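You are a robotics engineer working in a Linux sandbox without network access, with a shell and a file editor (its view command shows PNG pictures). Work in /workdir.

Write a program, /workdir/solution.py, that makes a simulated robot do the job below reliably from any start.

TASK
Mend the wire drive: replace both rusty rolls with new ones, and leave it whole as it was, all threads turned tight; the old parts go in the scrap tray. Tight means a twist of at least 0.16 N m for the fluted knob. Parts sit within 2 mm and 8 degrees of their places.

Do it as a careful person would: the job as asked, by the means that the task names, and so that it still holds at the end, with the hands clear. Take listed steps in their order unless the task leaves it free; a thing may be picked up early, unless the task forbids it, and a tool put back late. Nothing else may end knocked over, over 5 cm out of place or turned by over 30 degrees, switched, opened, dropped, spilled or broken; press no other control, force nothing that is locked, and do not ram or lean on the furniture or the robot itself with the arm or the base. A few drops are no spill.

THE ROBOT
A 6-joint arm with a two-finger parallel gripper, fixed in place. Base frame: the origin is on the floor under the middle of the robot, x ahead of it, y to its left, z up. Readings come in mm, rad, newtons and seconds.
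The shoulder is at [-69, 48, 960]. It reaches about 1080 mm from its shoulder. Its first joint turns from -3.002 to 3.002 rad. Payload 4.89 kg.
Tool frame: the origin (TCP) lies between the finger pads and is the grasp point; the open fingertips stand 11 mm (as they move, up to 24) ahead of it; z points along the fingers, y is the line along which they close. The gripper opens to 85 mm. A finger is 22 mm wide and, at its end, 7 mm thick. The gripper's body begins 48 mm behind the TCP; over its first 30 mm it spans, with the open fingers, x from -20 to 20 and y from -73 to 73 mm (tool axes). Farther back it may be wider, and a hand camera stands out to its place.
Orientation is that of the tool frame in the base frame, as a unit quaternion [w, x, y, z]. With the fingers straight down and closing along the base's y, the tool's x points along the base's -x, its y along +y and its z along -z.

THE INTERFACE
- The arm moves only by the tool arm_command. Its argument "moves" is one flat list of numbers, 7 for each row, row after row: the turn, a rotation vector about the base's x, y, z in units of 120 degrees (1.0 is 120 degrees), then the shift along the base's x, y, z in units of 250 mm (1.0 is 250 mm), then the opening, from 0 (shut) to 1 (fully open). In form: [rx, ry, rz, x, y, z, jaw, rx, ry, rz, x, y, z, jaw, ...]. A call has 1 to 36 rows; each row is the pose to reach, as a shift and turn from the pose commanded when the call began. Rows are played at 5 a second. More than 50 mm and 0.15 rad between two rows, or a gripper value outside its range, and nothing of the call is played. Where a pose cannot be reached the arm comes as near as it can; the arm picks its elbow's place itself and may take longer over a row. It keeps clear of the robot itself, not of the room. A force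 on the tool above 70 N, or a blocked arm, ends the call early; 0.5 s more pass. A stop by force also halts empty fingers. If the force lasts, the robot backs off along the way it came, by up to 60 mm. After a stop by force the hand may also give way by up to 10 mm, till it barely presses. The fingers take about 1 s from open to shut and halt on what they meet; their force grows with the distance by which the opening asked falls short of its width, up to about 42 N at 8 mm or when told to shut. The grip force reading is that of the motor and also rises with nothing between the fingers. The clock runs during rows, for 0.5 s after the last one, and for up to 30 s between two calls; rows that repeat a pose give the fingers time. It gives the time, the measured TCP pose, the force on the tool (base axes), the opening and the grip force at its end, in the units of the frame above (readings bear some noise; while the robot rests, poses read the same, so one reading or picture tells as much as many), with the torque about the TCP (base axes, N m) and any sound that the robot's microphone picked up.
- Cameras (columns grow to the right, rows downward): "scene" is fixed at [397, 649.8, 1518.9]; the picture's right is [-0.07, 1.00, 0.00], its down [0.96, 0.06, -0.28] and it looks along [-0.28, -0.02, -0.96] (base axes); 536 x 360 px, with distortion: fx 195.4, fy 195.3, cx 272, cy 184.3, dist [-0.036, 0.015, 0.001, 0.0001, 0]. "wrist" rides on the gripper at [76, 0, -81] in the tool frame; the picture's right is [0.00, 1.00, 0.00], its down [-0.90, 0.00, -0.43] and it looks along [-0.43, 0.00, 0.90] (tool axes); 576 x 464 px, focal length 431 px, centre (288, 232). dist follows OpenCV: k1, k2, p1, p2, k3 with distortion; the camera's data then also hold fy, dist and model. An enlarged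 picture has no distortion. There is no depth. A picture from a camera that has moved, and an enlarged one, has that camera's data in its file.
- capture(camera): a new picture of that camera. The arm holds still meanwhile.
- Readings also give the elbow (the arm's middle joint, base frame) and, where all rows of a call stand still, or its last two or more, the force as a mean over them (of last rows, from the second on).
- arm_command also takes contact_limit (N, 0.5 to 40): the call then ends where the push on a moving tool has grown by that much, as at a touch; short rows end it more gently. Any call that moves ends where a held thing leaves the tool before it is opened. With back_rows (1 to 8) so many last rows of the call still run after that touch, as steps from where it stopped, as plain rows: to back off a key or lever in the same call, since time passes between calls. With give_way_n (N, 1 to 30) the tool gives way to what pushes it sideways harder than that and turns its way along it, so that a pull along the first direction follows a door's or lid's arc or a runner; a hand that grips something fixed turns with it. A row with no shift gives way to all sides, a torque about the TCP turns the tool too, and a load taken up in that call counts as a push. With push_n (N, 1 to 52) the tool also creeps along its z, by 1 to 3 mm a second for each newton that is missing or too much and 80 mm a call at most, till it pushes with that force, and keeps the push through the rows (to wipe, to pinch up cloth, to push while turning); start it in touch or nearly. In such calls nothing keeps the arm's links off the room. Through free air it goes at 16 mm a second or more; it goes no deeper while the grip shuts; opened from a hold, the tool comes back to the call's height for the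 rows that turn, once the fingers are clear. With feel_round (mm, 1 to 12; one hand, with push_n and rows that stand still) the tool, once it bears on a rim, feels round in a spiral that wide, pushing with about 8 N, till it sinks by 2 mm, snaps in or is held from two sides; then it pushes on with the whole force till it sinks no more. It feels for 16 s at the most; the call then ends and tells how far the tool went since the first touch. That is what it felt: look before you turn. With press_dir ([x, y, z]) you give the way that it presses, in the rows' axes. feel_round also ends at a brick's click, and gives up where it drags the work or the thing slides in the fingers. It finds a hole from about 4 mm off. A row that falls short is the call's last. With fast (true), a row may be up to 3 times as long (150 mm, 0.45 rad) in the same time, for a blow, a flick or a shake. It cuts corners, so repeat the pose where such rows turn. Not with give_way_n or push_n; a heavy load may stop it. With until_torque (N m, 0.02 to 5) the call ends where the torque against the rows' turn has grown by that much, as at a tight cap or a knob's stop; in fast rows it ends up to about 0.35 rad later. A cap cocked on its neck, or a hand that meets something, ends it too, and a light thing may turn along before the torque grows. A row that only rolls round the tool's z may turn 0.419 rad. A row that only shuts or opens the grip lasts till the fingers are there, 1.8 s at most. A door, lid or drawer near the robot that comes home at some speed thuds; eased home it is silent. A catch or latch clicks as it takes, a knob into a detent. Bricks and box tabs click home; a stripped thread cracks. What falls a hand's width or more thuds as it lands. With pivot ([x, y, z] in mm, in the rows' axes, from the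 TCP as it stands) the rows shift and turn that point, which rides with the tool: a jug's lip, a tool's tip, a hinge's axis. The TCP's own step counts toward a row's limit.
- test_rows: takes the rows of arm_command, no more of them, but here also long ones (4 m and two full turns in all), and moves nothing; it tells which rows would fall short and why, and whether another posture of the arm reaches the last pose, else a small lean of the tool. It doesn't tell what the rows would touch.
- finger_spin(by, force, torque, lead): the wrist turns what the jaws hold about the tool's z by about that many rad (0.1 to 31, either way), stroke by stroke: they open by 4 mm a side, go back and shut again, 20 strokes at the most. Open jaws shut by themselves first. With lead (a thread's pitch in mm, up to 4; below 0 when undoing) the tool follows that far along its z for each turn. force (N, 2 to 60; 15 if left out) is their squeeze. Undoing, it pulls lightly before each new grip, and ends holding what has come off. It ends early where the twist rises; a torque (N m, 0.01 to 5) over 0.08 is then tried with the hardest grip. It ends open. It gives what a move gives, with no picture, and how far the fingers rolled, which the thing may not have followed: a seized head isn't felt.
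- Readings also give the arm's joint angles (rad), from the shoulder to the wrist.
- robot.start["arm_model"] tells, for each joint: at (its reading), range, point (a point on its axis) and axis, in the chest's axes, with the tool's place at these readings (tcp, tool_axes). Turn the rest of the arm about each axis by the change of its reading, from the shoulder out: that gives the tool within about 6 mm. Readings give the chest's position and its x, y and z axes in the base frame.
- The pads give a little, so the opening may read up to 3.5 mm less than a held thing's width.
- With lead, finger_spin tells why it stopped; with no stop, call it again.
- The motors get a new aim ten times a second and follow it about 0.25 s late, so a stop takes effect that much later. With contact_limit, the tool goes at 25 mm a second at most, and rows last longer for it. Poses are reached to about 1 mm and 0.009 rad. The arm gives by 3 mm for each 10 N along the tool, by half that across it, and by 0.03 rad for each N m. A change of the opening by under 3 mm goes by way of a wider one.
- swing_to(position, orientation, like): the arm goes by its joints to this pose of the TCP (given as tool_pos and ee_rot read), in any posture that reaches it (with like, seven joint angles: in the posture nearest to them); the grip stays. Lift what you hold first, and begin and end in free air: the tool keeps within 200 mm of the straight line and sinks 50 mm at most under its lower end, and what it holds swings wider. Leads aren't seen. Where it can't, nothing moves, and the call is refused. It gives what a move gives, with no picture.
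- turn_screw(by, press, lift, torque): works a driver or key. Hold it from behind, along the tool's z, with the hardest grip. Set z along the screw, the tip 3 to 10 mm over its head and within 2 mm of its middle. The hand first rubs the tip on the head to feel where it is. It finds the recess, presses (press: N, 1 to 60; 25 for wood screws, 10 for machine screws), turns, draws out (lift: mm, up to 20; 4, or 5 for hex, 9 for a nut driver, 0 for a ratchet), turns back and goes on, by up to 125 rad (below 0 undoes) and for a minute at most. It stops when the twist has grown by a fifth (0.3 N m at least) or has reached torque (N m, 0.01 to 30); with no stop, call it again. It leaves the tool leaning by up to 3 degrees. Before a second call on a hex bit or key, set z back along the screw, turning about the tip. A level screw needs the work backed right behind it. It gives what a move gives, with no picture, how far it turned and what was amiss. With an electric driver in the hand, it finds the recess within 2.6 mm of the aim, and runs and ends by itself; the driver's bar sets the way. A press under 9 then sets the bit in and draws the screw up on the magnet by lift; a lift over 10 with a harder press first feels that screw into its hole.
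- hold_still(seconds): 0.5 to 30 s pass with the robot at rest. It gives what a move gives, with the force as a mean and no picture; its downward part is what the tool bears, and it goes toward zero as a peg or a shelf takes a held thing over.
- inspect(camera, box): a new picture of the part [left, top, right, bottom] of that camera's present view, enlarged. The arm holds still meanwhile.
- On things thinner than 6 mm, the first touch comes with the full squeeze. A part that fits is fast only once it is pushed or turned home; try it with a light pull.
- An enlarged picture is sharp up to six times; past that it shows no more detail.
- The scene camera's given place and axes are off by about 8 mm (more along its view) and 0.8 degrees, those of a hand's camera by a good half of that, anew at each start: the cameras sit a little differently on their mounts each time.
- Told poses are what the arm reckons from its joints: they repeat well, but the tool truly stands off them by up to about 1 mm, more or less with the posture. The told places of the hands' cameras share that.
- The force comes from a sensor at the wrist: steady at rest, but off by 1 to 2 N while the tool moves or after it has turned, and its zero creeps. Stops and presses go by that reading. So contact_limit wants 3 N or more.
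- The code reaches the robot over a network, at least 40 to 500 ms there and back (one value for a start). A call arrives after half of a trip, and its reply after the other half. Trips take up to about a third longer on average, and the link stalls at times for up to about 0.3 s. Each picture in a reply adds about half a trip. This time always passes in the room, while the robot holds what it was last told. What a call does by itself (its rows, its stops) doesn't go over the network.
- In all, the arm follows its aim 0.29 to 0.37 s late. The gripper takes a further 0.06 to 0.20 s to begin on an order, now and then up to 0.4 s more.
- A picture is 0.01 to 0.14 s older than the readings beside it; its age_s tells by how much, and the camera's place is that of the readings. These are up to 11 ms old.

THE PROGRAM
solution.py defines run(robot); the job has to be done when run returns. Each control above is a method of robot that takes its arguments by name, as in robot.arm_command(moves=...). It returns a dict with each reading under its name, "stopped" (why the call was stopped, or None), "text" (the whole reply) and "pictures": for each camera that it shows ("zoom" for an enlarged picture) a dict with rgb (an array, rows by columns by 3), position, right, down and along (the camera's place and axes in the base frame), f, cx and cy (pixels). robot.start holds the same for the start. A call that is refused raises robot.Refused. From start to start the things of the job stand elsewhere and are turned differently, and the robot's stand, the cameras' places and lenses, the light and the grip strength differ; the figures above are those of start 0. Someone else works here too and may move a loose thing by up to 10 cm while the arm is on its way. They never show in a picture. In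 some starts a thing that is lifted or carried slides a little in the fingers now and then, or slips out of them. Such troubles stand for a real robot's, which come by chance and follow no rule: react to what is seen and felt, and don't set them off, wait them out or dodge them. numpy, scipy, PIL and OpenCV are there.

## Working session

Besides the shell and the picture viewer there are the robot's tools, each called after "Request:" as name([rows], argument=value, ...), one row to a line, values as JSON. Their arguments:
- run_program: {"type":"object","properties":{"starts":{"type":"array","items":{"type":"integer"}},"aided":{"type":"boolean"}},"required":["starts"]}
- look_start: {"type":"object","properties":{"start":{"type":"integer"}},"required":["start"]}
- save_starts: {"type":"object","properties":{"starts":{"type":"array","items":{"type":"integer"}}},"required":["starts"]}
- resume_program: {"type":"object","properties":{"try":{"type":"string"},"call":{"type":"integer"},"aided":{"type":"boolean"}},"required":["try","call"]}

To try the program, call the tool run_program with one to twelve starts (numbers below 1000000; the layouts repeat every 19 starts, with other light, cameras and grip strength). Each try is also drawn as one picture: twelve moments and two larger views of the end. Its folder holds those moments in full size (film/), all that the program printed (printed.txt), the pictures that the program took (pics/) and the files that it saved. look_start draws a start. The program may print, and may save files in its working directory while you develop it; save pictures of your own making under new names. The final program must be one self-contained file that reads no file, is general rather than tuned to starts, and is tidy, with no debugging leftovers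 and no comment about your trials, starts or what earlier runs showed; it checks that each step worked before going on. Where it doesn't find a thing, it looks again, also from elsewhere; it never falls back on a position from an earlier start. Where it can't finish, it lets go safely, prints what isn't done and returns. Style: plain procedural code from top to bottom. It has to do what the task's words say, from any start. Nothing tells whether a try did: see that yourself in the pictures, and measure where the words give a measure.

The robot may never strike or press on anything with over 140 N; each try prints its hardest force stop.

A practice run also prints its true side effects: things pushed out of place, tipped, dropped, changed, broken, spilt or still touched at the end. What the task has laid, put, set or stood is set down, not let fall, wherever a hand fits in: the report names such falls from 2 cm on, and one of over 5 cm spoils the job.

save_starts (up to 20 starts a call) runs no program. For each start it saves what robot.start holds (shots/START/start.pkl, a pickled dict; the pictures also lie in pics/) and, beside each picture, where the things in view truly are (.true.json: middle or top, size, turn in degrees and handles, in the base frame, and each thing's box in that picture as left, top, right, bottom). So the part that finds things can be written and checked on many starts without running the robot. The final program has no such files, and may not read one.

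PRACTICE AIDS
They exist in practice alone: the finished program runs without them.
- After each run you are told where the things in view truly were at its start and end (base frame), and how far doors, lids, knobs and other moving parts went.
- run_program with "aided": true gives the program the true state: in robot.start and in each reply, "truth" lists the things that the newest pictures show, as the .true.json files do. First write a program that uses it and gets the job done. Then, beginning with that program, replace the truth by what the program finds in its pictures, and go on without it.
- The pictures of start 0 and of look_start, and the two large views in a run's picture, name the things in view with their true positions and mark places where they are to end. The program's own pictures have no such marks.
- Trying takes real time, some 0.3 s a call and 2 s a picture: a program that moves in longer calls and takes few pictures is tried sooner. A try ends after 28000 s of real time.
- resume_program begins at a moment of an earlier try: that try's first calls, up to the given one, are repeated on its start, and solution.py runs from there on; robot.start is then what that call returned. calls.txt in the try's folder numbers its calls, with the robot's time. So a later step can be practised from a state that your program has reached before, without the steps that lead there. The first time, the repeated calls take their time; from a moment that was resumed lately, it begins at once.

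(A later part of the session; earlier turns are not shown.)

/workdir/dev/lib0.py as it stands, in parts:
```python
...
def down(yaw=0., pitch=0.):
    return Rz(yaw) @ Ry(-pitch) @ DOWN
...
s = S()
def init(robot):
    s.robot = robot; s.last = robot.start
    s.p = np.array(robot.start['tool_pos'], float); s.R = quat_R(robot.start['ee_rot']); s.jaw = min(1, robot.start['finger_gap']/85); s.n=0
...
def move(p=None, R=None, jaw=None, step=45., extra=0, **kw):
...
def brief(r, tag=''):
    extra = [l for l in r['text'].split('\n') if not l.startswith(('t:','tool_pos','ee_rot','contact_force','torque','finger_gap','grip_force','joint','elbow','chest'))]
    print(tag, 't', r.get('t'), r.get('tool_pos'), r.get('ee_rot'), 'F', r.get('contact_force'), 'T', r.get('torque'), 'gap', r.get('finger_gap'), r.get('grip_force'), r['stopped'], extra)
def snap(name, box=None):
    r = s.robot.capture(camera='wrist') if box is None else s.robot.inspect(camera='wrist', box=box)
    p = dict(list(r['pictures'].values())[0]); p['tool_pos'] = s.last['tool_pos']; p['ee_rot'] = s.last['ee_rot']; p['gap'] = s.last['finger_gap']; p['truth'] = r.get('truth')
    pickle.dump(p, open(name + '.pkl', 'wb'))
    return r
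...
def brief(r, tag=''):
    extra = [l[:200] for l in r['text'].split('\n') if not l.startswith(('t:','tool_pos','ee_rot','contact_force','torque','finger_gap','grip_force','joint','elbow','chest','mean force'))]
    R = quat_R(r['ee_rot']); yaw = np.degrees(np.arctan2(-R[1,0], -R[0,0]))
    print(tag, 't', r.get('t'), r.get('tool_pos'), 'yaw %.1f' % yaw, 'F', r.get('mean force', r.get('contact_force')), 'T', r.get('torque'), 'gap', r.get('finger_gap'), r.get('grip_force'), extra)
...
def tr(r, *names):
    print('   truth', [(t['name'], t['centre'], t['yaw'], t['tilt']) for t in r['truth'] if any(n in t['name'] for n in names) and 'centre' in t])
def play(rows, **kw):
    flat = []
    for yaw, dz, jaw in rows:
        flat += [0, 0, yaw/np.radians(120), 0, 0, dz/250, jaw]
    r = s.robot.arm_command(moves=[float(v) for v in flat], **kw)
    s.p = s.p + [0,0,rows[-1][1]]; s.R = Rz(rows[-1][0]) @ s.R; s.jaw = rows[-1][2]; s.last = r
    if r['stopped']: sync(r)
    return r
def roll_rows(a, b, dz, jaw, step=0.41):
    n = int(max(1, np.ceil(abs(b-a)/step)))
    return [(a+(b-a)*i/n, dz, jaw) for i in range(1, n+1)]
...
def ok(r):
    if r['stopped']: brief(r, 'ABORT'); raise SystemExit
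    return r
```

View /workdir/pics/a.png

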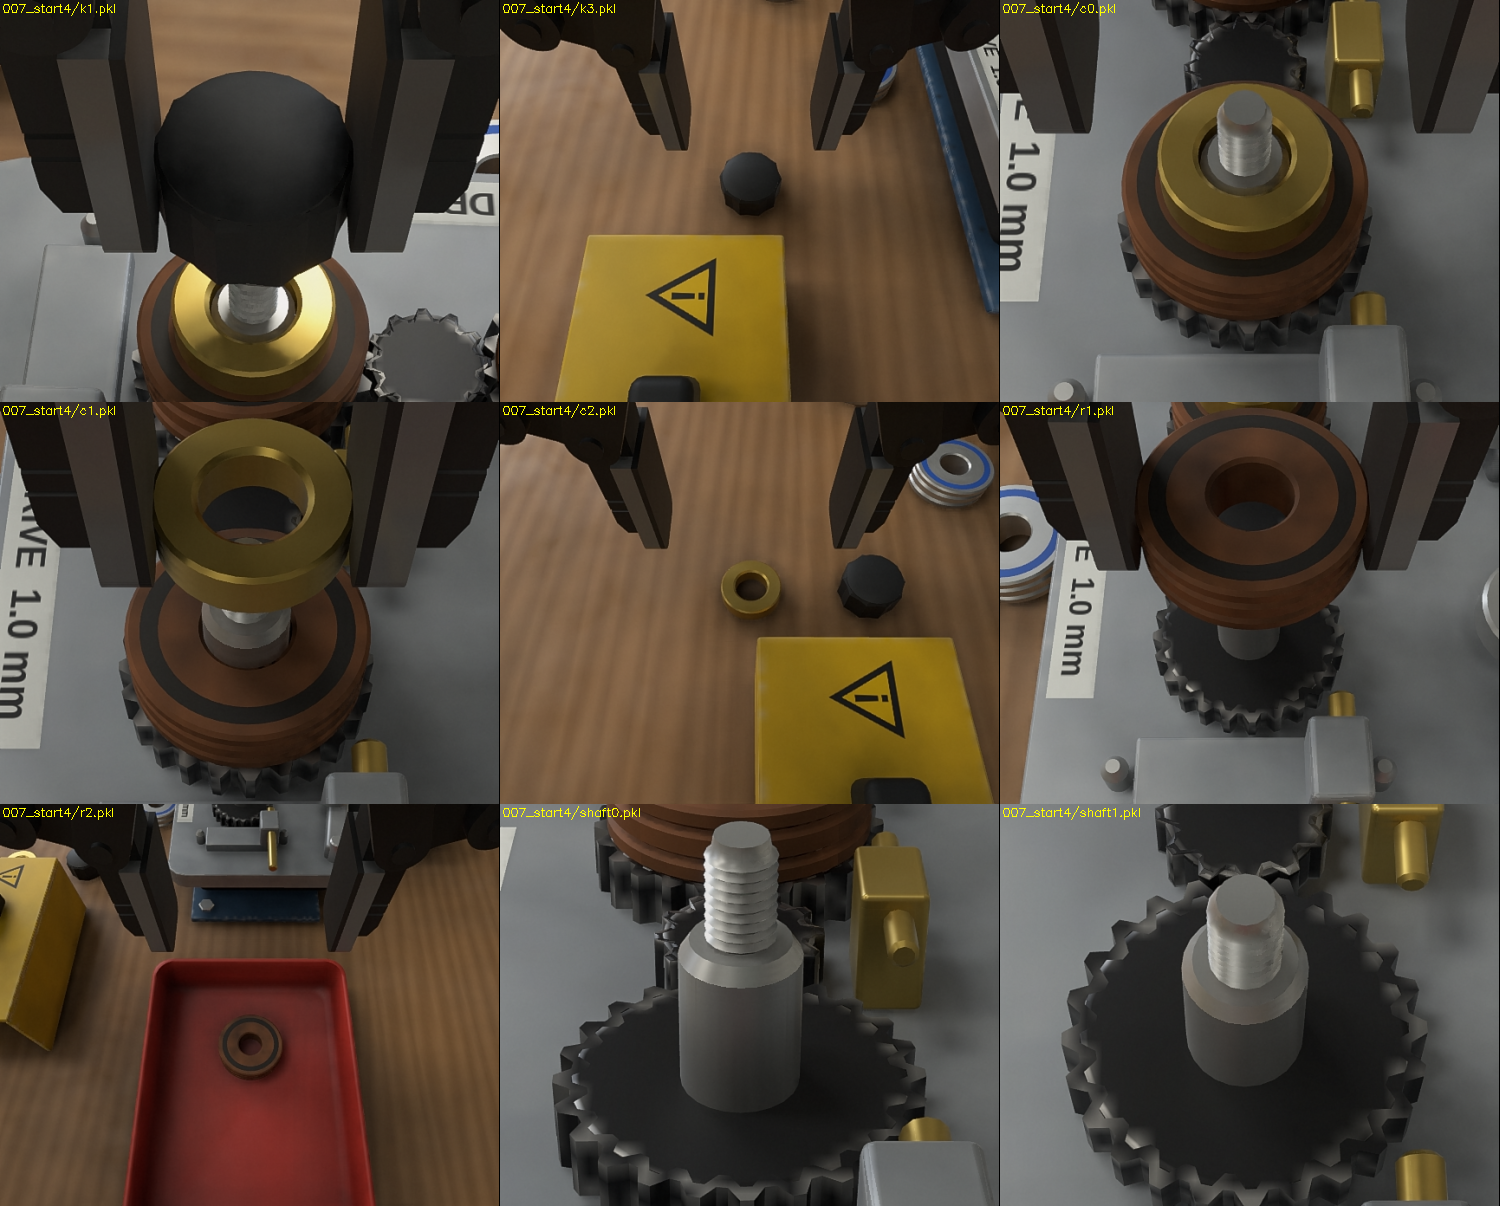

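```bash
cd /workdir && tail -33 runs/007_start4/calls.txt | head -5; tail -1 runs/007_start4/calls.txt
sed -i "s/extra = \[l\[:200\]/extra = [l[:110]/" dev/lib0.py
cat > dev/e4.py <<'EOF'
def put(x, y, z_from, z_to, jaw, lim=6):
    move([s.p[0], s.p[1], 890]); move([x,y,890], down(np.pi/2)); move([x,y,z_from])
    brief(move([x,y,z_to-4], step=2, contact_limit=lim), 'put')
    brief(move(s.p+[0,0,-4], step=2, extra=2), 'press')
    brief(move(s.p+[0,0,7], step=2, extra=2), 'pull')
    brief(move(s.p+[0,0,-6], step=2, extra=2), 'press')
    brief(move(s.p+[0,0,3], step=2, extra=2), 'relax')
def run(robot):
    init(robot)
    H = np.pi/2; X, Y = 534.2, 338.4
    move([457,400,900], down(0), jaw=0.7); move([457,400,790])
    brief(ok(move([457,400,764.5], contact_limit=6)), 'at roll')
    brief(move(jaw=0), 'shut')
    put(X, Y, 860, 822.5, 0.6)
    move(jaw=0.58); move([X,Y,890]); tr(snap('a'), 'new')
    move([351,330,890], jaw=0.5); move([351,330,790]); brief(ok(move([351,330,765], contact_limit=6)), 'at collar')
    brief(move(jaw=0), 'shut')
    put(X, Y, 860, 835, 0.6)
    move(jaw=0.45); move([X,Y,890]); tr(snap('b'), 'collar')
    move([404,331,890], jaw=0.45); move([404,331,790]); brief(ok(move([404,331,767], contact_limit=6)), 'at knob')
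    brief(move(jaw=0), 'shut')
    move([404,331,890]); move([X,Y,890])
    play(roll_rows(0, s.last['joint angles'][6] + 2.8, 0, 0))
    move([X,Y,862])
    brief(move([X,Y,845], step=2, contact_limit=4), 'on stud')
    tr(snap('c'), 'knob')
    brief(move(s.p+[0,0,-2], extra=1), 'press')
    for k in range(9):
        r = play(roll_rows(0, -5.6, 0, 0), until_torque=0.12); brief(r, 'turn')
        if r['stopped']: break
        if k == 0:
            brief(play([(0,2,0),(0,4,0),(0,4,0)]), 'pull'); play([(0,-4,0)])
        brief(play([(0,0,35/85),(0,-1.1,35/85)] + roll_rows(0, 5.6, -1.1, 35/85) + [(5.6,-1.1,0)]), 'grip')
    tr(snap('d'), 'knob')
    for k in range(4):
        brief(play([(-0.05,0,0),(-0.1,0,0),(-0.1,0,0),(-0.1,0,0)]), 'more')
    tr(snap('e'), 'knob')
    brief(move(jaw=0.45, extra=2), 'open'); move([X,Y,920]); 
    play(roll_rows(0, s.last['joint angles'][6] + 1.18, 0, 0.45))
    move([381,230,920], down(H)); brief(ok(move([381,230,820])), 'at guard'); brief(move(jaw=0), 'shut')
    move([381,230,935]); move([X,370.4,935]); move([X,370.4,900]); 
    brief(move([X,370.4,866], step=2, contact_limit=4), 'guard down')
    for k in range(5): brief(move(s.p+[0,0,-1.5], extra=2), 'press')
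    tr(snap('f'), 'guard')
    for k in range(8): brief(move(s.p+[0,0,2], extra=2), 'pull')
EOF
cat dev/lib0.py dev/e4.py > solution.py
```

```text
129 250.2 s inspect
130 251.8 s arm_command
131 251.9 s inspect
132 253.3 s arm_command
133 254.2 s arm_command
161 280.3 s arm_command
```

Request:
resume_program(try="runs/007_start4", call=132, aided=true)

```text
start 4: the program ran to its end; ended at 424 s after 86 calls; force stops 0; side effects: roll guard is still touched; picture: runs/008_start4/film.png
truly, at the start (base frame, mm): new roll middle [419.0, 481.0, 746.0], turned -6.0 degrees; new roll middle [457.0, 400.0, 746.0], turned -112.0 degrees; brass collar middle [535.0, 338.0, 814.0], turned -90.0 degrees; roll guard middle [535.0, 370.0, 824.0], turned -90.0 degrees; rusty roll middle [535.0, 338.0, 804.0], turned -90.0 degrees; roll scrap top [540.0, 140.0, 744.0], turned -90.0 degrees; scrap tray middle [540.0, 140.0, 757.0], turned -90.0 degrees; leaflet middle [859.0, 388.0, 873.0], turned -84.0 degrees
truly, at the end (base frame, mm): new roll middle [419.0, 481.0, 746.0], turned -6.0 degrees; new roll middle [535.0, 338.0, 804.0], turned -21.0 degrees; brass collar middle [392.0, 380.0, 744.0], turned -98.0 degrees; roll guard middle [535.0, 371.0, 833.0], turned -89.0 degrees; green roll board middle [590.0, 609.0, 752.0], turned -90.0 degrees; leaflet middle [859.0, 388.0, 873.0], turned -84.0 degrees
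 2.5, -4.08] T [-0.39, -0.04, 0.2] gap 26.0 28.1 []
more t 386.3 [533.9, 338.7, 844.1] yaw -55.4 F [3.21, 2.5, -4.54] T [-0.45, -0.06, 0.27] gap 26.0 27.8 []
more t 387.8 [533.9, 338.8, 844.1] yaw -60.9 F [3.17, 2.97, -4.46] T [-0.45, -0.07, 0.38] gap 26.0 27.5 []
more t 389.3 [533.8, 339.0, 844.0] yaw -66.6 F [3.3, 2.94, -4.94] T [-0.48, -0.1, 0.43] gap 26.9 27.9 []
   truth [('fluted knob', [535.0, 402.0, 826.0], -90.0, 0), ('fluted knob', [535.0, 338.0, 826.0], -74.0, 0)]
open t 391.0 [533.8, 339.0, 844.1] yaw -67.2 F [3.03, 2.62, -4.88] T [-0.42, -0.1, 0.04] gap 38.9 0.0 []
at guard t 397.3 [380.8, 229.9, 820.0] yaw 90.6 F [0.9, 0.9, -0.4] T [-0.13, 0.03, 0.01] gap 38.9 0.1 []
shut t 398.9 [380.8, 229.9, 819.9] yaw 90.6 F [0.84, 0.74, -0.83] T [-0.13, -0.01, 0.02] gap 14.0 27.9 []
guard down t 407.0 [533.9, 370.3, 870.2] yaw 90.6 F [-2.8, -1.5, -1.7] T [-0.11, -0.11, 0.01] gap 14.0 27.7 ['heard: snap', 'stopped in row 17: the force on the tool changed by as much as was asked; the commanded pose now lies on the r']
press t 408.3 [533.9, 370.3, 870.2] yaw 90.6 F [-1.06, -0.37, -0.48] T [-0.09, -0.05, 0.01] gap 14.0 28.0 []
press t 409.6 [533.9, 370.3, 870.2] yaw 90.6 F [-1.44, -0.62, 4.22] T [-0.07, -0.02, 0.02] gap 14.0 28.1 []
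press t 410.9 [533.9, 370.3, 870.2] yaw 90.6 F [-1.82, -0.84, 6.59] T [-0.08, 0.03, 0.02] gap 14.0 28.0 []
press t 412.3 [533.9, 370.3, 870.2] yaw 90.6 F [-2.86, -1.42, 11.08] T [-0.12, 0.07, 0.03] gap 14.0 27.9 []
press t 413.6 [533.9, 370.3, 870.1] yaw 90.6 F [-3.32, -1.61, 13.39] T [-0.11, 0.12, 0.02] gap 14.0 27.5 []
   truth [('roll guard', [535.0, 370.0, 824.0], -89.0, 0)]
pull t 415.1 [533.9, 370.3, 870.1] yaw 90.8 F [-2.99, -1.39, 11.33] T [-0.07, 0.06, 0.02] gap 14.0 27.7 []
pull t 416.4 [533.9, 370.3, 870.1] yaw 90.8 F [-2.11, -0.85, 6.75] T [-0.14, -0.03, 0.03] gap 14.0 27.9 []
pull t 417.7 [533.9, 370.3, 870.1] yaw 90.8 F [-1.03, -0.25, 2.54] T [-0.05, -0.03, 0.04] gap 14.0 27.9 []
pull t 419.1 [533.9, 370.3, 870.1] yaw 90.8 F [-0.2, 0.22, -2.53] T [-0.08, -0.08, 0.06] gap 14.0 27.5 []
pull t 420.4 [534.4, 370.4, 874.2] yaw 90.6 F [-0.2, 0.21, -4.31] T [-0.05, -0.08, -0.01] gap 14.0 27.8 ['heard: pop']
pull t 421.7 [534.5, 370.3, 875.3] yaw 90.6 F [-0.29, 0.01, -0.92] T [0.0, -0.06, -0.01] gap 14.0 27.7 []
pull t 423.0 [534.2, 370.4, 877.3] yaw 90.6 F [-0.15, -0.19, -1.2] T [0.04, -0.02, -0.01] gap 14.0 28.0 []
pull t 424.4 [534.3, 370.4, 879.2] yaw 90.6 F [-0.06, 0.15, -1.37] T [-0.02, -0.02, -0.01] gap 14.0 27.7 []
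```

```bash
cd /workdir; P=$(ls -d runs/* | tail -1); echo $P; head -n -14 $P/printed.txt | cut -c1-240
```

```text
runs/008_start4
at roll t 259.5 [456.7, 399.6, 764.2] yaw -0.0 F [0.2, 0.2, 0.2] T [-0.03, 0.02, 0.0] gap 59.1 0.0 []
shut t 261.4 [456.7, 399.6, 764.3] yaw -0.0 F [0.13, 0.12, 0.04] T [0.01, 0.02, -0.01] gap 39.5 28.1 []
put t 271.8 [534.0, 338.9, 822.2] yaw 89.8 F [-0.4, 1.0, 0.5] T [0.0, -0.02, 0.0] gap 39.5 27.4 ['stopped in row 21: the force on the tool changed by as much as was asked; the commanded pose now lies on the r']
press t 273.3 [534.1, 338.8, 822.1] yaw 89.8 F [-1.53, 2.66, 8.94] T [-0.03, 0.19, -0.01] gap 39.5 27.4 []
pull t 275.2 [533.8, 338.8, 824.5] yaw 89.8 F [0.39, 3.38, -2.21] T [0.07, 0.0, -0.01] gap 39.5 27.1 []
press t 276.9 [534.1, 339.0, 822.0] yaw 89.8 F [-0.78, 2.96, 5.19] T [0.01, 0.07, -0.01] gap 39.5 27.4 []
relax t 278.5 [534.1, 339.0, 822.0] yaw 89.8 F [0.25, 3.61, -0.26] T [-0.01, 0.01, -0.01] gap 39.5 27.9 []
   truth [('new roll', [419.0, 481.0, 746.0], -6.0, 0), ('new roll', [535.0, 338.0, 804.0], -21.0, 0)]
at collar t 285.7 [351.2, 329.7, 765.4] yaw 89.8 F [-0.1, 0.2, 0.2] T [-0.02, -0.01, 0.01] gap 42.8 0.0 []
shut t 287.2 [351.2, 329.6, 765.3] yaw 89.8 F [-0.11, 0.37, 0.15] T [-0.04, -0.03, 0.01] gap 0.0 22.4 []
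put t 293.0 [534.5, 337.6, 853.4] yaw 89.8 F [0.3, -0.1, 0.5] T [0.03, 0.04, 0.0] gap 0.0 22.5 ['stopped in row 6: the force on the tool changed by as much as was asked; the commanded pose now lies on the ro']
press t 294.6 [534.5, 337.6, 853.4] yaw 89.8 F [-2.26, -1.27, 9.42] T [-0.02, 0.05, 0.01] gap 0.0 22.5 []
pull t 296.5 [534.4, 337.7, 856.0] yaw 89.9 F [-0.03, -0.33, -0.6] T [0.01, -0.01, 0.0] gap 0.0 22.4 []
press t 298.3 [534.7, 337.6, 853.6] yaw 89.9 F [-1.73, -0.92, 6.76] T [-0.02, 0.09, 0.01] gap 0.0 22.4 []
relax t 299.8 [534.7, 337.6, 853.6] yaw 89.9 F [0.0, -0.18, 0.12] T [0.01, -0.01, 0.0] gap 0.0 22.3 []
   truth [('brass collar', [535.0, 402.0, 814.0], -90.0, 0), ('brass collar', [392.0, 380.0, 744.0], -98.0, 0)]
at knob t 306.7 [403.3, 330.7, 766.7] yaw 90.3 F [-0.1, 0.1, 0.5] T [0.0, -0.02, 0.0] gap 38.1 0.1 []
shut t 308.2 [403.3, 330.7, 766.7] yaw 90.3 F [-0.16, -0.05, 0.39] T [0.04, 0.0, 0.01] gap 26.0 27.4 []
on stud t 315.4 [533.7, 338.6, 852.2] yaw -177.6 F [-0.4, 0.0, 0.3] T [0.02, -0.04, 0.0] gap 26.0 27.8 ['stopped in row 7: the force on the tool changed by as much as was asked; the commanded pose now lies on the ro']
   truth [('fluted knob', [535.0, 402.0, 826.0], -90.0, 0), ('fluted knob', [535.0, 338.0, 833.0], -73.0, 0)]
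press t 316.6 [533.7, 338.6, 852.2] yaw -177.6 F [-1.0, -0.3, 4.9] T [-0.04, 0.03, 0.0] gap 26.0 28.0 []
turn t 320.6 [533.7, 338.3, 851.3] yaw -138.5 F [3.7, 2.8, -3.2] T [-0.5, -0.21, 0.08] gap 26.0 27.8 []
pull t 321.9 [533.7, 338.3, 851.3] yaw -138.4 F [4.9, 3.4, -15.1] T [-0.54, -0.14, 0.02] gap 26.0 27.2 []
grip t 328.2 [533.8, 338.4, 849.4] yaw -177.3 F [0.6, 0.1, -0.1] T [-0.02, 0.11, 0.02] gap 26.9 27.9 []
turn t 332.6 [533.9, 338.4, 848.2] yaw -138.1 F [3.6, 3.6, -8.9] T [-0.58, -0.22, 0.04] gap 26.9 27.3 []
grip t 338.8 [533.7, 338.5, 849.2] yaw -177.3 F [-4.0, -1.3, 2.4] T [0.03, 0.0, 0.02] gap 26.9 28.0 []
turn t 343.1 [533.7, 338.4, 848.1] yaw -138.2 F [3.6, 3.9, -6.3] T [-0.62, -0.16, 0.07] gap 26.9 27.9 []
grip t 348.2 [534.2, 338.5, 847.2] yaw -177.5 F [-0.1, 1.4, 0.3] T [-0.03, 0.01, 0.0] gap 26.3 28.0 []
turn t 353.8 [533.9, 338.5, 846.0] yaw -138.4 F [3.4, 3.4, -5.9] T [-0.55, -0.3, 0.03] gap 26.3 28.0 []
grip t 360.1 [533.8, 338.7, 846.9] yaw -177.5 F [-0.5, -0.5, 2.6] T [-0.02, -0.01, 0.01] gap 26.9 28.1 []
turn t 364.0 [533.8, 338.5, 845.7] yaw -138.1 F [4.0, 3.5, -6.0] T [-0.54, -0.13, 0.06] gap 26.9 28.2 []
grip t 369.1 [533.9, 338.4, 844.9] yaw -177.6 F [0.2, 0.3, 0.0] T [-0.02, 0.04, 0.03] gap 26.9 28.1 []
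turn t 373.9 [533.8, 338.5, 843.9] yaw -138.1 F [4.0, 3.3, -8.7] T [-0.52, -0.13, 0.03] gap 26.9 28.0 []
grip t 380.1 [534.8, 338.5, 844.9] yaw -177.4 F [-0.2, -0.6, 2.5] T [0.0, 0.05, 0.0] gap 26.3 27.3 []
turn t 383.1 [533.9, 338.7, 844.1] yaw -45.0 F [2.4, 3.0, -4.4] T [-0.52, -0.07, -0.09] gap 26.0 27.5 ['stopped in row 12: the torque grew by the amount asked; the commanded pose is now the measured one']
   truth [('fluted knob', [535.0, 402.0, 826.0], -90.0, 0), ('fluted knob', [535.0, 338.0, 826.0], -59.0, 0)]
more t 384.8 [533.9, 338.7, 844.1] yaw -49.8 F [3.24, 2.5, -4.08] T [-0.39, -0.04, 0.2] gap 26.0 28.1 []
more t 386.3 [533.9, 338.7, 844.1] yaw -55.4 F [3.21, 2.5, -4.54] T [-0.45, -0.06, 0.27] gap 26.0 27.8 []
more t 387.8 [533.9, 338.8, 844.1] yaw -60.9 F [3.17, 2.97, -4.46] T [-0.45, -0.07, 0.38] gap 26.0 27.5 []
more t 389.3 [533.8, 339.0, 844.0] yaw -66.6 F [3.3, 2.94, -4.94] T [-0.48, -0.1, 0.43] gap 26.9 27.9 []
   truth [('fluted knob', [535.0, 402.0, 826.0], -90.0, 0), ('fluted knob', [535.0, 338.0, 826.0], -74.0, 0)]
open t 391.0 [533.8, 339.0, 844.1] yaw -67.2 F [3.03, 2.62, -4.88] T [-0.42, -0.1, 0.04] gap 38.9 0.0 []
at guard t 397.3 [380.8, 229.9, 820.0] yaw 90.6 F [0.9, 0.9, -0.4] T [-0.13, 0.03, 0.01] gap 38.9 0.1 []
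shut t 398.9 [380.8, 229.9, 819.9] yaw 90.6 F [0.84, 0.74, -0.83] T [-0.13, -0.01, 0.02] gap 14.0 27.9 []
guard down t 407.0 [533.9, 370.3, 870.2] yaw 90.6 F [-2.8, -1.5, -1.7] T [-0.11, -0.11, 0.01] gap 14.0 27.7 ['heard: snap', 'stopped in row 17: the force on the tool changed by as much as was asked; the commanded pose now lies on the r']
```

```bash
cd /workdir && cat > dev/p0_head.py <<'EOF'
"""Mend the wire drive: take off guard, knobs and collars, swap both rolls, and build it up again.

Lengths are in mm, angles in rad, forces in N. A pose is a pair (position, rotation matrix) in the base frame.
"""
from types import SimpleNamespace

import cv2
import numpy as np
from scipy import ndimage
from scipy.optimize import least_squares
from scipy.spatial.transform import Rotation

UP = np.array([0.0, 0.0, 1.0])
FINGERS_DOWN = np.diag([-1.0, 1.0, -1.0])
FULL_GAP = 85.0

arm = SimpleNamespace()     # the robot, its last readings, its commanded pose and its hand camera
job = SimpleNamespace()     # what is known of the bench and the things on it


EOF
cat > dev/p1_motion.py <<'EOF'
# ---------------------------------------------------------------- geometry

def turn(vector):
    return Rotation.from_rotvec(vector).as_matrix()


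def turn_vector(rot):
    return Rotation.from_matrix(rot).as_rotvec()


def wrap(angle, period=2 * np.pi):
    return (angle + period / 2) % period - period / 2


def unit(vector):
    return vector / np.maximum(np.linalg.norm(vector, axis=-1, keepdims=True), 1e-9)


def flat_distance(a, b):
    return np.linalg.norm((np.asarray(a) - b)[..., :2], axis=-1)


def at_height(point, z):
    return np.array([point[0], point[1], z])


def lean_of(axis):
    """The rotation vector that takes the vertical to this axis."""
    return unit(np.cross(UP, axis)) * np.arccos(np.clip(axis[2], -1, 1))


def hand(heading, pitch=0.0):
    """Fingers down, the camera looking toward the heading; pitch swings the fingertips that way."""
    return turn(heading * UP) @ turn([0, -pitch, 0]) @ FINGERS_DOWN


def heading_and_lean(rot):
    lean = lean_of(-rot[:, 2])
    upright = turn(-lean) @ rot
    return np.arctan2(-upright[1, 0], -upright[0, 0]), lean


def tip_ahead(gap):
    """How far the fingertips stand ahead of the TCP at this opening."""
    return np.sqrt(57.15 ** 2 - (gap / 2 - 4.9) ** 2) - 33.0


# ---------------------------------------------------------------- the arm

def set_up_arm(robot):
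    """Take the arm's measures, its pose and the hand camera's mount from the start readings."""
    model = robot.start["arm_model"]
    point, side = np.array(model["point"]), np.array(model["axis"][1])
    tool_z = np.array(model["axis"][6])
    arm.robot, arm.reading = robot, robot.start
    arm.base = np.array(robot.start["chest position"]) + point[0]
    arm.length = sum(np.linalg.norm(np.cross(point[i + 1] - point[i], side)) for i in (2, 3))
    arm.sideways = (point[5] - point[0]) @ side
    arm.wrist_link = np.linalg.norm(np.cross(point[6] - point[5], tool_z))
    arm.tool_link = (np.array(model["tcp"]) - point[5]) @ tool_z
    arm.roll_limit = model["range"][6][1] - 0.2
    arm.pos, arm.rot = tool_pose()
    arm.gap = FULL_GAP
    picture = robot.start["pictures"]["wrist"]
    arm.camera_at = arm.rot.T @ (picture["position"] - arm.pos)
    arm.camera_along = arm.rot.T @ picture["along"]
    arm.camera_error = np.zeros(6)


def tool_pose():
    w, x, y, z = arm.reading["ee_rot"]
    return np.array(arm.reading["tool_pos"], float), Rotation.from_quat([x, y, z, w]).as_matrix()


def posture(pos, rot):
    """For a tool pose: the first joint's angle, the last joint's angle and the arm's stretch (1 is straight)."""
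    wrist = pos - arm.tool_link * rot[:, 2] - arm.base
    swing = np.arctan2(wrist[1], wrist[0]) - np.arcsin(np.clip(arm.sideways / np.hypot(*wrist[:2]), -1, 1))
    side = np.array([-np.sin(swing), np.cos(swing), 0.0])
    outward = unit(np.cross(rot[:, 2], side))
    stretch = np.linalg.norm(wrist - arm.sideways * side - arm.wrist_link * outward) / arm.length
    return swing, np.arctan2(outward @ rot[:, 1], -outward @ rot[:, 0]), stretch


def reachable(pos, rot):
    _, roll, stretch = posture(pos, rot)
    return 0.22 < stretch < 0.985 and abs(roll) < arm.roll_limit


def outward_heading(point):
    return posture(point, FINGERS_DOWN)[0]


def steps_between(start, end, step, turn_step):
    """Poses from start to end, turning the way round that the wrist joint allows."""
    (heading0, lean0), (heading1, lean1) = heading_and_lean(start[1]), heading_and_lean(end[1])
    (swing0, roll0, _), (swing1, roll1, _) = posture(*start), posture(*end)
    by_joints = wrap(swing1 - swing0) - (roll1 - roll0)
    spin = by_joints + wrap(heading1 - heading0 - by_joints)
    angle = np.hypot(spin, np.linalg.norm(lean1 - lean0))
    count = int(np.ceil(max(np.linalg.norm(end[0] - start[0]) / step, angle / turn_step, 1)))
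    return [(start[0] + f * (end[0] - start[0]), turn(lean0 + f * (lean1 - lean0)) @ hand(heading0 + f * spin))
            for f in np.arange(1, count + 1) / count]


def play(rows, **options):
    """Play rows of (position, rotation, gap) and keep track of the commanded pose. True if none was stopped."""
    for first in range(0, len(rows), 36):
        chunk = rows[first:first + 36]
        moves = [np.r_[turn_vector(rot @ arm.rot.T) / np.radians(120), (pos - arm.pos) / 250, gap / FULL_GAP]
                 for pos, rot, gap in chunk]
        arm.reading = arm.robot.arm_command(moves=np.ravel(moves).tolist(), **options)
        arm.pos, arm.rot, arm.gap = chunk[-1]
        if arm.reading["stopped"]:
            arm.pos, arm.rot = tool_pose()
            return False
    return True


def move(*poses, gap=None, step=45.0):
    """Go through free air by way of these poses."""
    gap = arm.gap if gap is None else gap
    path = [(arm.pos, arm.rot)]
    for pose in poses:
        path += steps_between(path[-1], pose, step, 0.13) + [pose]
    if not play([(pos, rot, gap) for pos, rot in path[1:-1]]):
        raise RuntimeError("the arm was stopped on its way: " + arm.reading["stopped"])
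    pos, rot = tool_pose()
    arm.pos = arm.pos + 0.25 * (pos - arm.pos)
    arm.rot = turn(0.25 * turn_vector(rot @ arm.rot.T)) @ arm.rot


EOF
cat > dev/harness.py <<'EOF'


# ---- development harness
import pickle as _pk, builtins as _b, time as _time, traceback as _tb
_run = run
class _Spy:
    def __init__(self, robot):
        self.r = robot; self.start = robot.start; self.Refused = robot.Refused; self.n = 0; self.last = robot.start
        self.log = open('log.txt', 'w', buffering=1); self.truth = robot.start.get('truth')
    def __getattr__(self, name):
        def call(**kw):
            r = getattr(self.r, name)(**kw); self.n += 1
            who = '>'.join(f.name for f in _tb.extract_stack()[:-1] if f.filename == __file__ and f.name not in ('run', 'play', '<listcomp>', '<lambda>'))
            if r.get('pictures') and 'tool_pos' not in r:
                p = dict(list(r['pictures'].values())[0]); self.truth = r.get('truth')
                p.update(truth=r.get('truth'), who=who, camera=kw.get('camera'), reading={k: v for k, v in self.last.items() if k not in ('pictures', 'truth', 'text')}, err=arm.camera_error.copy())
                p['png'] = cv2.imencode('.png', p.pop('rgb'))[1]
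                _pk.dump(p, open('v%03d.pkl' % self.n, 'wb'))
                self.log.write('%d %s PIC\n' % (self.n, who))
            elif 'tool_pos' in r:
                self.last = r
                extra = [l[:48] for l in r['text'].split('\n') if not l.startswith(('t:','tool_pos','ee_rot','contact_force','torque','finger_gap','grip_force','joint','elbow','chest','mean force'))]
                w, x, y, z = r['ee_rot']; h, l = heading_and_lean(Rotation.from_quat([x, y, z, w]).as_matrix())
                self.log.write('%d %s t%.0f %s h%.0f l%.0f F%s Tz%s g%s %s\n' % (self.n, who, r['t'], r['tool_pos'], np.degrees(h), np.degrees(np.linalg.norm(l)), r['contact_force'], r['torque'][2], r['finger_gap'], ' | '.join(extra)))
            return r
        return call
def run(robot):
    global print, SPY
    SPY = _Spy(robot)
    def print(*a):
        SPY.log.write('# ' + ' '.join(str(v) for v in a) + '\n')
        if not str(a[0]).startswith('.'): _b.print(*a)
    t0 = _time.time()
    try:
        _run(SPY)
    finally:
        _b.print('real %.0f s, cpu %.0f s' % (_time.time() - t0, _time.process_time()))
EOF
cat > dev/e5.py <<'EOF'
def view_pose(target, heading, distance, pitch):
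    for p in np.arange(pitch, 0.8, 0.05):
        rot = hand(heading, p)
        pos = target - rot @ (arm.camera_at + distance * arm.camera_along)
        if reachable(pos, rot): return pos, rot
def zoom(pic, target, half):
    d = target - pic['position']; z = d @ pic['along']
    u, v, h = 288 + 431.3*(d@pic['right'])/z, 232 + 431.3*(d@pic['down'])/z, 431.3*half/z
def run(robot):
    set_up_arm(robot)
    print('.', vars(arm).keys(), arm.length, arm.sideways, arm.wrist_link, arm.tool_link, posture(arm.pos, arm.rot), robot.start['joint angles'])
    T = robot.start['truth']
    g = [t for t in T if t['name'] == 'roll guard'][0]
    G = at_height(g['centre'], 842); psi = np.radians(g['yaw'] + 90); D = turn(psi*UP)
    work = psi + np.pi/2 * (1 if wrap(outward_heading(G) - psi) > 0 else -1)
    def cap(): robot.capture(camera='wrist')
    move(view_pose(G, outward_heading(G), 320, 0)); cap()
    for c in ((-40,330), (-40,110), (-110,-130)):
        t = G + D @ [c[0], c[1], -102]
        move(view_pose(t, outward_heading(t), 400, -0.25)); cap()
    for t in T:
        if t['name'] == 'new roll':
            c = np.array(t['centre'])
            for dh in (-0.6, 0.6):
                v = view_pose(c, outward_heading(c) + dh, 260, 0)
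                if v is None: print('no view'); continue
                move((at_height(arm.pos, max(arm.pos[2], 910)), arm.rot), v); robot.inspect(camera='wrist', box=[144,116,432,348])
    move(view_pose(G, outward_heading(G), 200, -0.4)); cap()
    move((G + 60*UP, hand(work + np.pi if abs(wrap(work + np.pi - outward_heading(G))) < 2.7 else outward_heading(G) + 2.7*np.sign(wrap(work + np.pi - outward_heading(G)))))); cap()
    move((G + 60*UP, hand(work))); cap()
EOF
cat dev/p0_head.py dev/p1_motion.py dev/e5.py dev/harness.py > solution.py
```

```text
(no output)
```

Request:
run_program(starts=[0,1,3,5,6,7,8,9,10,13,14,18], aided=true)

```text
start 0: the program ran to its end; ended at 47 s after 22 calls; force stops 0; side effects: none; picture: runs/009_start0/film.png
truly, at the start (base frame, mm): new roll middle [673.0, 777.0, 758.0], turned 176.0 degrees; new roll middle [718.0, 619.0, 753.0], turned 156.0 degrees; roll guard middle [635.0, 470.0, 824.0], turned -90.0 degrees; roll scrap top [640.0, 240.0, 744.0], turned -90.0 degrees
truly, at the end (base frame, mm): new roll middle [673.0, 777.0, 758.0], turned 176.0 degrees; new roll middle [718.0, 619.0, 753.0], turned 156.0 degrees; roll guard middle [635.0, 470.0, 824.0], turned -90.0 degrees; scrap tray middle [640.0, 240.0, 757.0], turned -90.0 degrees; green roll board middle [706.0, 743.0, 752.0], turned -96.0 degrees; leaflet middle [964.0, 534.0, 873.0], turned -84.0 degrees
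real 28 s, cpu 1 s

start 1: the program ran to its end; ended at 40 s after 22 calls; force stops 0; side effects: none; picture: runs/009_start1/film.png
truly, at the start (base frame, mm): new roll middle [498.0, 535.0, 754.0], turned -155.0 degrees; new roll middle [482.0, 741.0, 758.0], turned 87.0 degrees; roll guard middle [535.0, 420.0, 824.0], turned -90.0 degrees; roll scrap top [540.0, 190.0, 744.0], turned -90.0 degrees; scrap tray middle [540.0, 190.0, 757.0], turned -90.0 degrees
truly, at the end (base frame, mm): new roll middle [498.0, 535.0, 754.0], turned -155.0 degrees; new roll middle [482.0, 741.0, 758.0], turned 87.0 degrees; roll guard middle [535.0, 420.0, 824.0], turned -90.0 degrees; scrap tray middle [540.0, 190.0, 757.0], turned -90.0 degrees; green roll board middle [517.0, 681.0, 752.0], turned -61.0 degrees; leaflet middle [843.0, 344.0, 873.0], turned -73.0 degrees
real 25 s, cpu 1 s

start 3: the program ran to its end; ended at 46 s after 22 calls; force stops 0; side effects: none; picture: runs/009_start3/film.png
truly, at the start (base frame, mm): new roll middle [48.0, 892.0, 758.0], turned -24.0 degrees; new roll middle [156.0, 634.0, 746.0], turned -18.0 degrees; roll guard middle [187.0, 711.0, 824.0], turned -45.0 degrees; roll scrap top [354.0, 552.0, 744.0], turned -45.0 degrees; scrap tray middle [354.0, 552.0, 757.0], turned -45.0 degrees
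truly, at the end (base frame, mm): new roll middle [48.0, 892.0, 758.0], turned -24.0 degrees; new roll middle [156.0, 634.0, 746.0], turned -18.0 degrees; roll guard middle [187.0, 711.0, 824.0], turned -45.0 degrees; rusty roll middle [210.0, 688.0, 804.0], turned -45.0 degrees; scrap tray middle [354.0, 552.0, 757.0], turned -45.0 degrees; green roll board middle [4.0, 872.0, 752.0], turned -15.0 degrees; leaflet middle [457.0, 845.0, 873.0], turned -55.0 degrees
real 27 s, cpu 1 s

start 5: the program ran to its end; ended at 34 s after 22 calls; force stops 0; side effects: none; picture: runs/009_start5/film.png
truly, at the start (base frame, mm): new roll middle [519.0, 600.0, 746.0], turned 21.0 degrees; new roll middle [619.0, 586.0, 760.0], turned -96.0 degrees; roll guard middle [635.0, 370.0, 824.0], turned -90.0 degrees; roll scrap top [640.0, 140.0, 744.0], turned -90.0 degrees
truly, at the end (base frame, mm): new roll middle [519.0, 600.0, 746.0], turned 21.0 degrees; new roll middle [619.0, 586.0, 760.0], turned -96.0 degrees; roll guard middle [635.0, 370.0, 824.0], turned -90.0 degrees; roll scrap top [640.0, 140.0, 744.0], turned -90.0 degrees; scrap tray middle [640.0, 140.0, 757.0], turned -90.0 degrees; leaflet middle [952.0, 267.0, 873.0], turned -79.0 degrees; green roll board middle [720.0, 656.0, 752.0], turned -89.0 degrees
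real 19 s, cpu 1 s

start 6: the program ran to its end; ended at 32 s after 22 calls; force stops 0; side effects: none; picture: runs/009_start6/film.png
truly, at the start (base frame, mm): new roll middle [493.0, -322.0, 746.0], turned 56.0 degrees; new roll middle [614.0, -107.0, 761.0], turned -35.0 degrees; roll guard middle [585.0, -280.0, 824.0], turned -90.0 degrees; roll scrap top [590.0, -510.0, 744.0], turned -90.0 degrees; green roll board middle [604.0, -41.0, 752.0], turned -102.0 degrees
truly, at the end (base frame, mm): new roll middle [493.0, -322.0, 746.0], turned 56.0 degrees; new roll middle [614.0, -107.0, 761.0], turned -35.0 degrees; roll guard middle [585.0, -280.0, 824.0], turned -90.0 degrees; roll scrap top [590.0, -510.0, 744.0], turned -90.0 degrees; scrap tray middle [590.0, -510.0, 757.0], turned -90.0 degrees; green roll board middle [604.0, -41.0, 752.0], turned -102.0 degrees; leaflet middle [892.0, -312.0, 873.0], turned -103.0 degrees
real 22 s, cpu 1 s

start 7: the program ran to its end; ended at 33 s after 22 calls; force stops 0; side effects: none; picture: runs/009_start7/film.png
truly, at the start (base frame, mm): new roll middle [515.0, 511.0, 761.0], turned -10.0 degrees; new roll middle [399.0, 620.0, 758.0], turned -105.0 degrees; roll guard middle [535.0, 370.0, 824.0], turned -90.0 degrees; roll scrap top [540.0, 140.0, 744.0], turned -90.0 degrees
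truly, at the end (base frame, mm): new roll middle [515.0, 511.0, 761.0], turned -10.0 degrees; new roll middle [399.0, 620.0, 758.0], turned -105.0 degrees; roll guard middle [535.0, 370.0, 824.0], turned -90.0 degrees; green roll board middle [500.0, 606.0, 752.0], turned -69.0 degrees; leaflet middle [869.0, 435.0, 873.0], turned -84.0 degrees
real 19 s, cpu 1 s

start 8: the program ran to its end; ended at 37 s after 22 calls; force stops 0; side effects: none; picture: runs/009_start8/film.png
truly, at the start (base frame, mm): new roll middle [584.0, 808.0, 758.0], turned 26.0 degrees; new roll middle [560.0, 733.0, 758.0], turned -77.0 degrees; roll guard middle [635.0, 470.0, 824.0], turned -90.0 degrees; roll scrap top [640.0, 240.0, 744.0], turned -90.0 degrees
truly, at the end (base frame, mm): new roll middle [584.0, 808.0, 758.0], turned 26.0 degrees; new roll middle [560.0, 733.0, 758.0], turned -77.0 degrees; roll guard middle [635.0, 470.0, 824.0], turned -90.0 degrees; roll scrap top [640.0, 240.0, 744.0], turned -90.0 degrees; scrap tray middle [640.0, 240.0, 757.0], turned -90.0 degrees; green roll board middle [665.0, 711.0, 752.0], turned -88.0 degrees; leaflet middle [951.0, 497.0, 873.0], turned -88.0 degrees
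real 24 s, cpu 1 s

start 9: the program ran to its end; ended at 32 s after 22 calls; force stops 0; side effects: none; picture: runs/009_start9/film.png
truly, at the start (base frame, mm): new roll middle [699.0, -78.0, 746.0], turned 32.0 degrees; new roll middle [743.0, 9.0, 746.0], turned -3.0 degrees; roll guard middle [711.0, -187.0, 824.0], turned -135.0 degrees; roll scrap top [552.0, -354.0, 744.0], turned -135.0 degrees; scrap tray middle [552.0, -354.0, 757.0], turned -135.0 degrees
truly, at the end (base frame, mm): new roll middle [699.0, -78.0, 746.0], turned 32.0 degrees; new roll middle [743.0, 9.0, 746.0], turned -3.0 degrees; roll guard middle [711.0, -187.0, 824.0], turned -135.0 degrees; roll scrap top [552.0, -354.0, 744.0], turned -135.0 degrees; scrap tray middle [552.0, -354.0, 757.0], turned -135.0 degrees; green roll board middle [919.0, -57.0, 752.0], turned -135.0 degrees; leaflet middle [979.0, -430.0, 873.0], turned -132.0 degrees
real 22 s, cpu 1 s

start 10: the program ran to its end; ended at 34 s after 22 calls; force stops 0; side effects: none; picture: runs/009_start10/film.png
truly, at the start (base frame, mm): new roll middle [525.0, 559.0, 759.0], turned -54.0 degrees; new roll middle [432.0, 671.0, 746.0], turned 160.0 degrees; roll guard middle [535.0, 420.0, 824.0], turned -90.0 degrees; roll scrap top [540.0, 190.0, 744.0], turned -90.0 degrees
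truly, at the end (base frame, mm): new roll middle [525.0, 559.0, 759.0], turned -54.0 degrees; new roll middle [432.0, 671.0, 746.0], turned 160.0 degrees; roll guard middle [535.0, 420.0, 824.0], turned -90.0 degrees; roll scrap top [540.0, 190.0, 744.0], turned -90.0 degrees; scrap tray middle [540.0, 190.0, 757.0], turned -90.0 degrees; green roll board middle [612.0, 650.0, 752.0], turned -78.0 degrees; leaflet middle [915.0, 324.0, 873.0], turned -90.0 degrees
real 20 s, cpu 1 s

start 13: the program ran to its end; ended at 36 s after 22 calls; force stops 0; side effects: none; picture: runs/009_start13/film.png
truly, at the start (base frame, mm): new roll middle [636.0, -8.0, 746.0], turned 38.0 degrees; new roll middle [830.0, 2.0, 758.0], turned 8.0 degrees; roll guard middle [735.0, -230.0, 824.0], turned -90.0 degrees; roll scrap top [740.0, -460.0, 744.0], turned -90.0 degrees
truly, at the end (base frame, mm): new roll middle [636.0, -8.0, 746.0], turned 38.0 degrees; new roll middle [830.0, 2.0, 758.0], turned 8.0 degrees; roll guard middle [735.0, -230.0, 824.0], turned -90.0 degrees; roll scrap top [740.0, -460.0, 744.0], turned -90.0 degrees; scrap tray middle [740.0, -460.0, 757.0], turned -90.0 degrees; green roll board middle [798.0, 53.0, 752.0], turned -90.0 degrees; leaflet middle [1068.0, -235.0, 873.0], turned -86.0 degrees
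real 23 s, cpu 1 s

start 14: the program ran to its end; ended at 39 s after 22 calls; force stops 0; side effects: none; picture: runs/009_start14/film.png
truly, at the start (base frame, mm): new roll middle [481.0, 518.0, 753.0], turned 131.0 degrees; new roll middle [496.0, 582.0, 753.0], turned -112.0 degrees; roll guard middle [535.0, 320.0, 824.0], turned -90.0 degrees; rusty roll middle [535.0, 352.0, 804.0], turned -90.0 degrees; roll scrap top [540.0, 90.0, 744.0], turned -90.0 degrees
truly, at the end (base frame, mm): new roll middle [481.0, 518.0, 753.0], turned 131.0 degrees; new roll middle [496.0, 582.0, 753.0], turned -112.0 degrees; roll guard middle [535.0, 320.0, 824.0], turned -90.0 degrees; green roll board middle [611.0, 529.0, 752.0], turned -103.0 degrees; scrap tray middle [540.0, 90.0, 757.0], turned -90.0 degrees
real 21 s, cpu 1 s

start 18: the program ran to its end; ended at 38 s after 22 calls; force stops 0; side effects: none; picture: runs/009_start18/film.png
truly, at the start (base frame, mm): new roll middle [537.0, 509.0, 753.0], turned -153.0 degrees; new roll middle [445.0, 669.0, 746.0], turned -56.0 degrees; brass collar middle [535.0, 338.0, 814.0], turned -90.0 degrees; roll guard middle [535.0, 370.0, 824.0], turned -90.0 degrees; rusty roll middle [535.0, 338.0, 804.0], turned -90.0 degrees; roll scrap top [540.0, 140.0, 744.0], turned -90.0 degrees; scrap tray middle [540.0, 140.0, 757.0], turned -90.0 degrees
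truly, at the end (base frame, mm): new roll middle [537.0, 509.0, 753.0], turned -153.0 degrees; new roll middle [445.0, 669.0, 746.0], turned -56.0 degrees; roll guard middle [535.0, 370.0, 824.0], turned -90.0 degrees; roll scrap top [540.0, 140.0, 744.0], turned -90.0 degrees; scrap tray middle [540.0, 140.0, 757.0], turned -90.0 degrees; green roll board middle [625.0, 636.0, 752.0], turned -89.0 degrees; leaflet middle [882.0, 308.0, 873.0], turned -85.0 degrees
real 24 s, cpu 1 s
```

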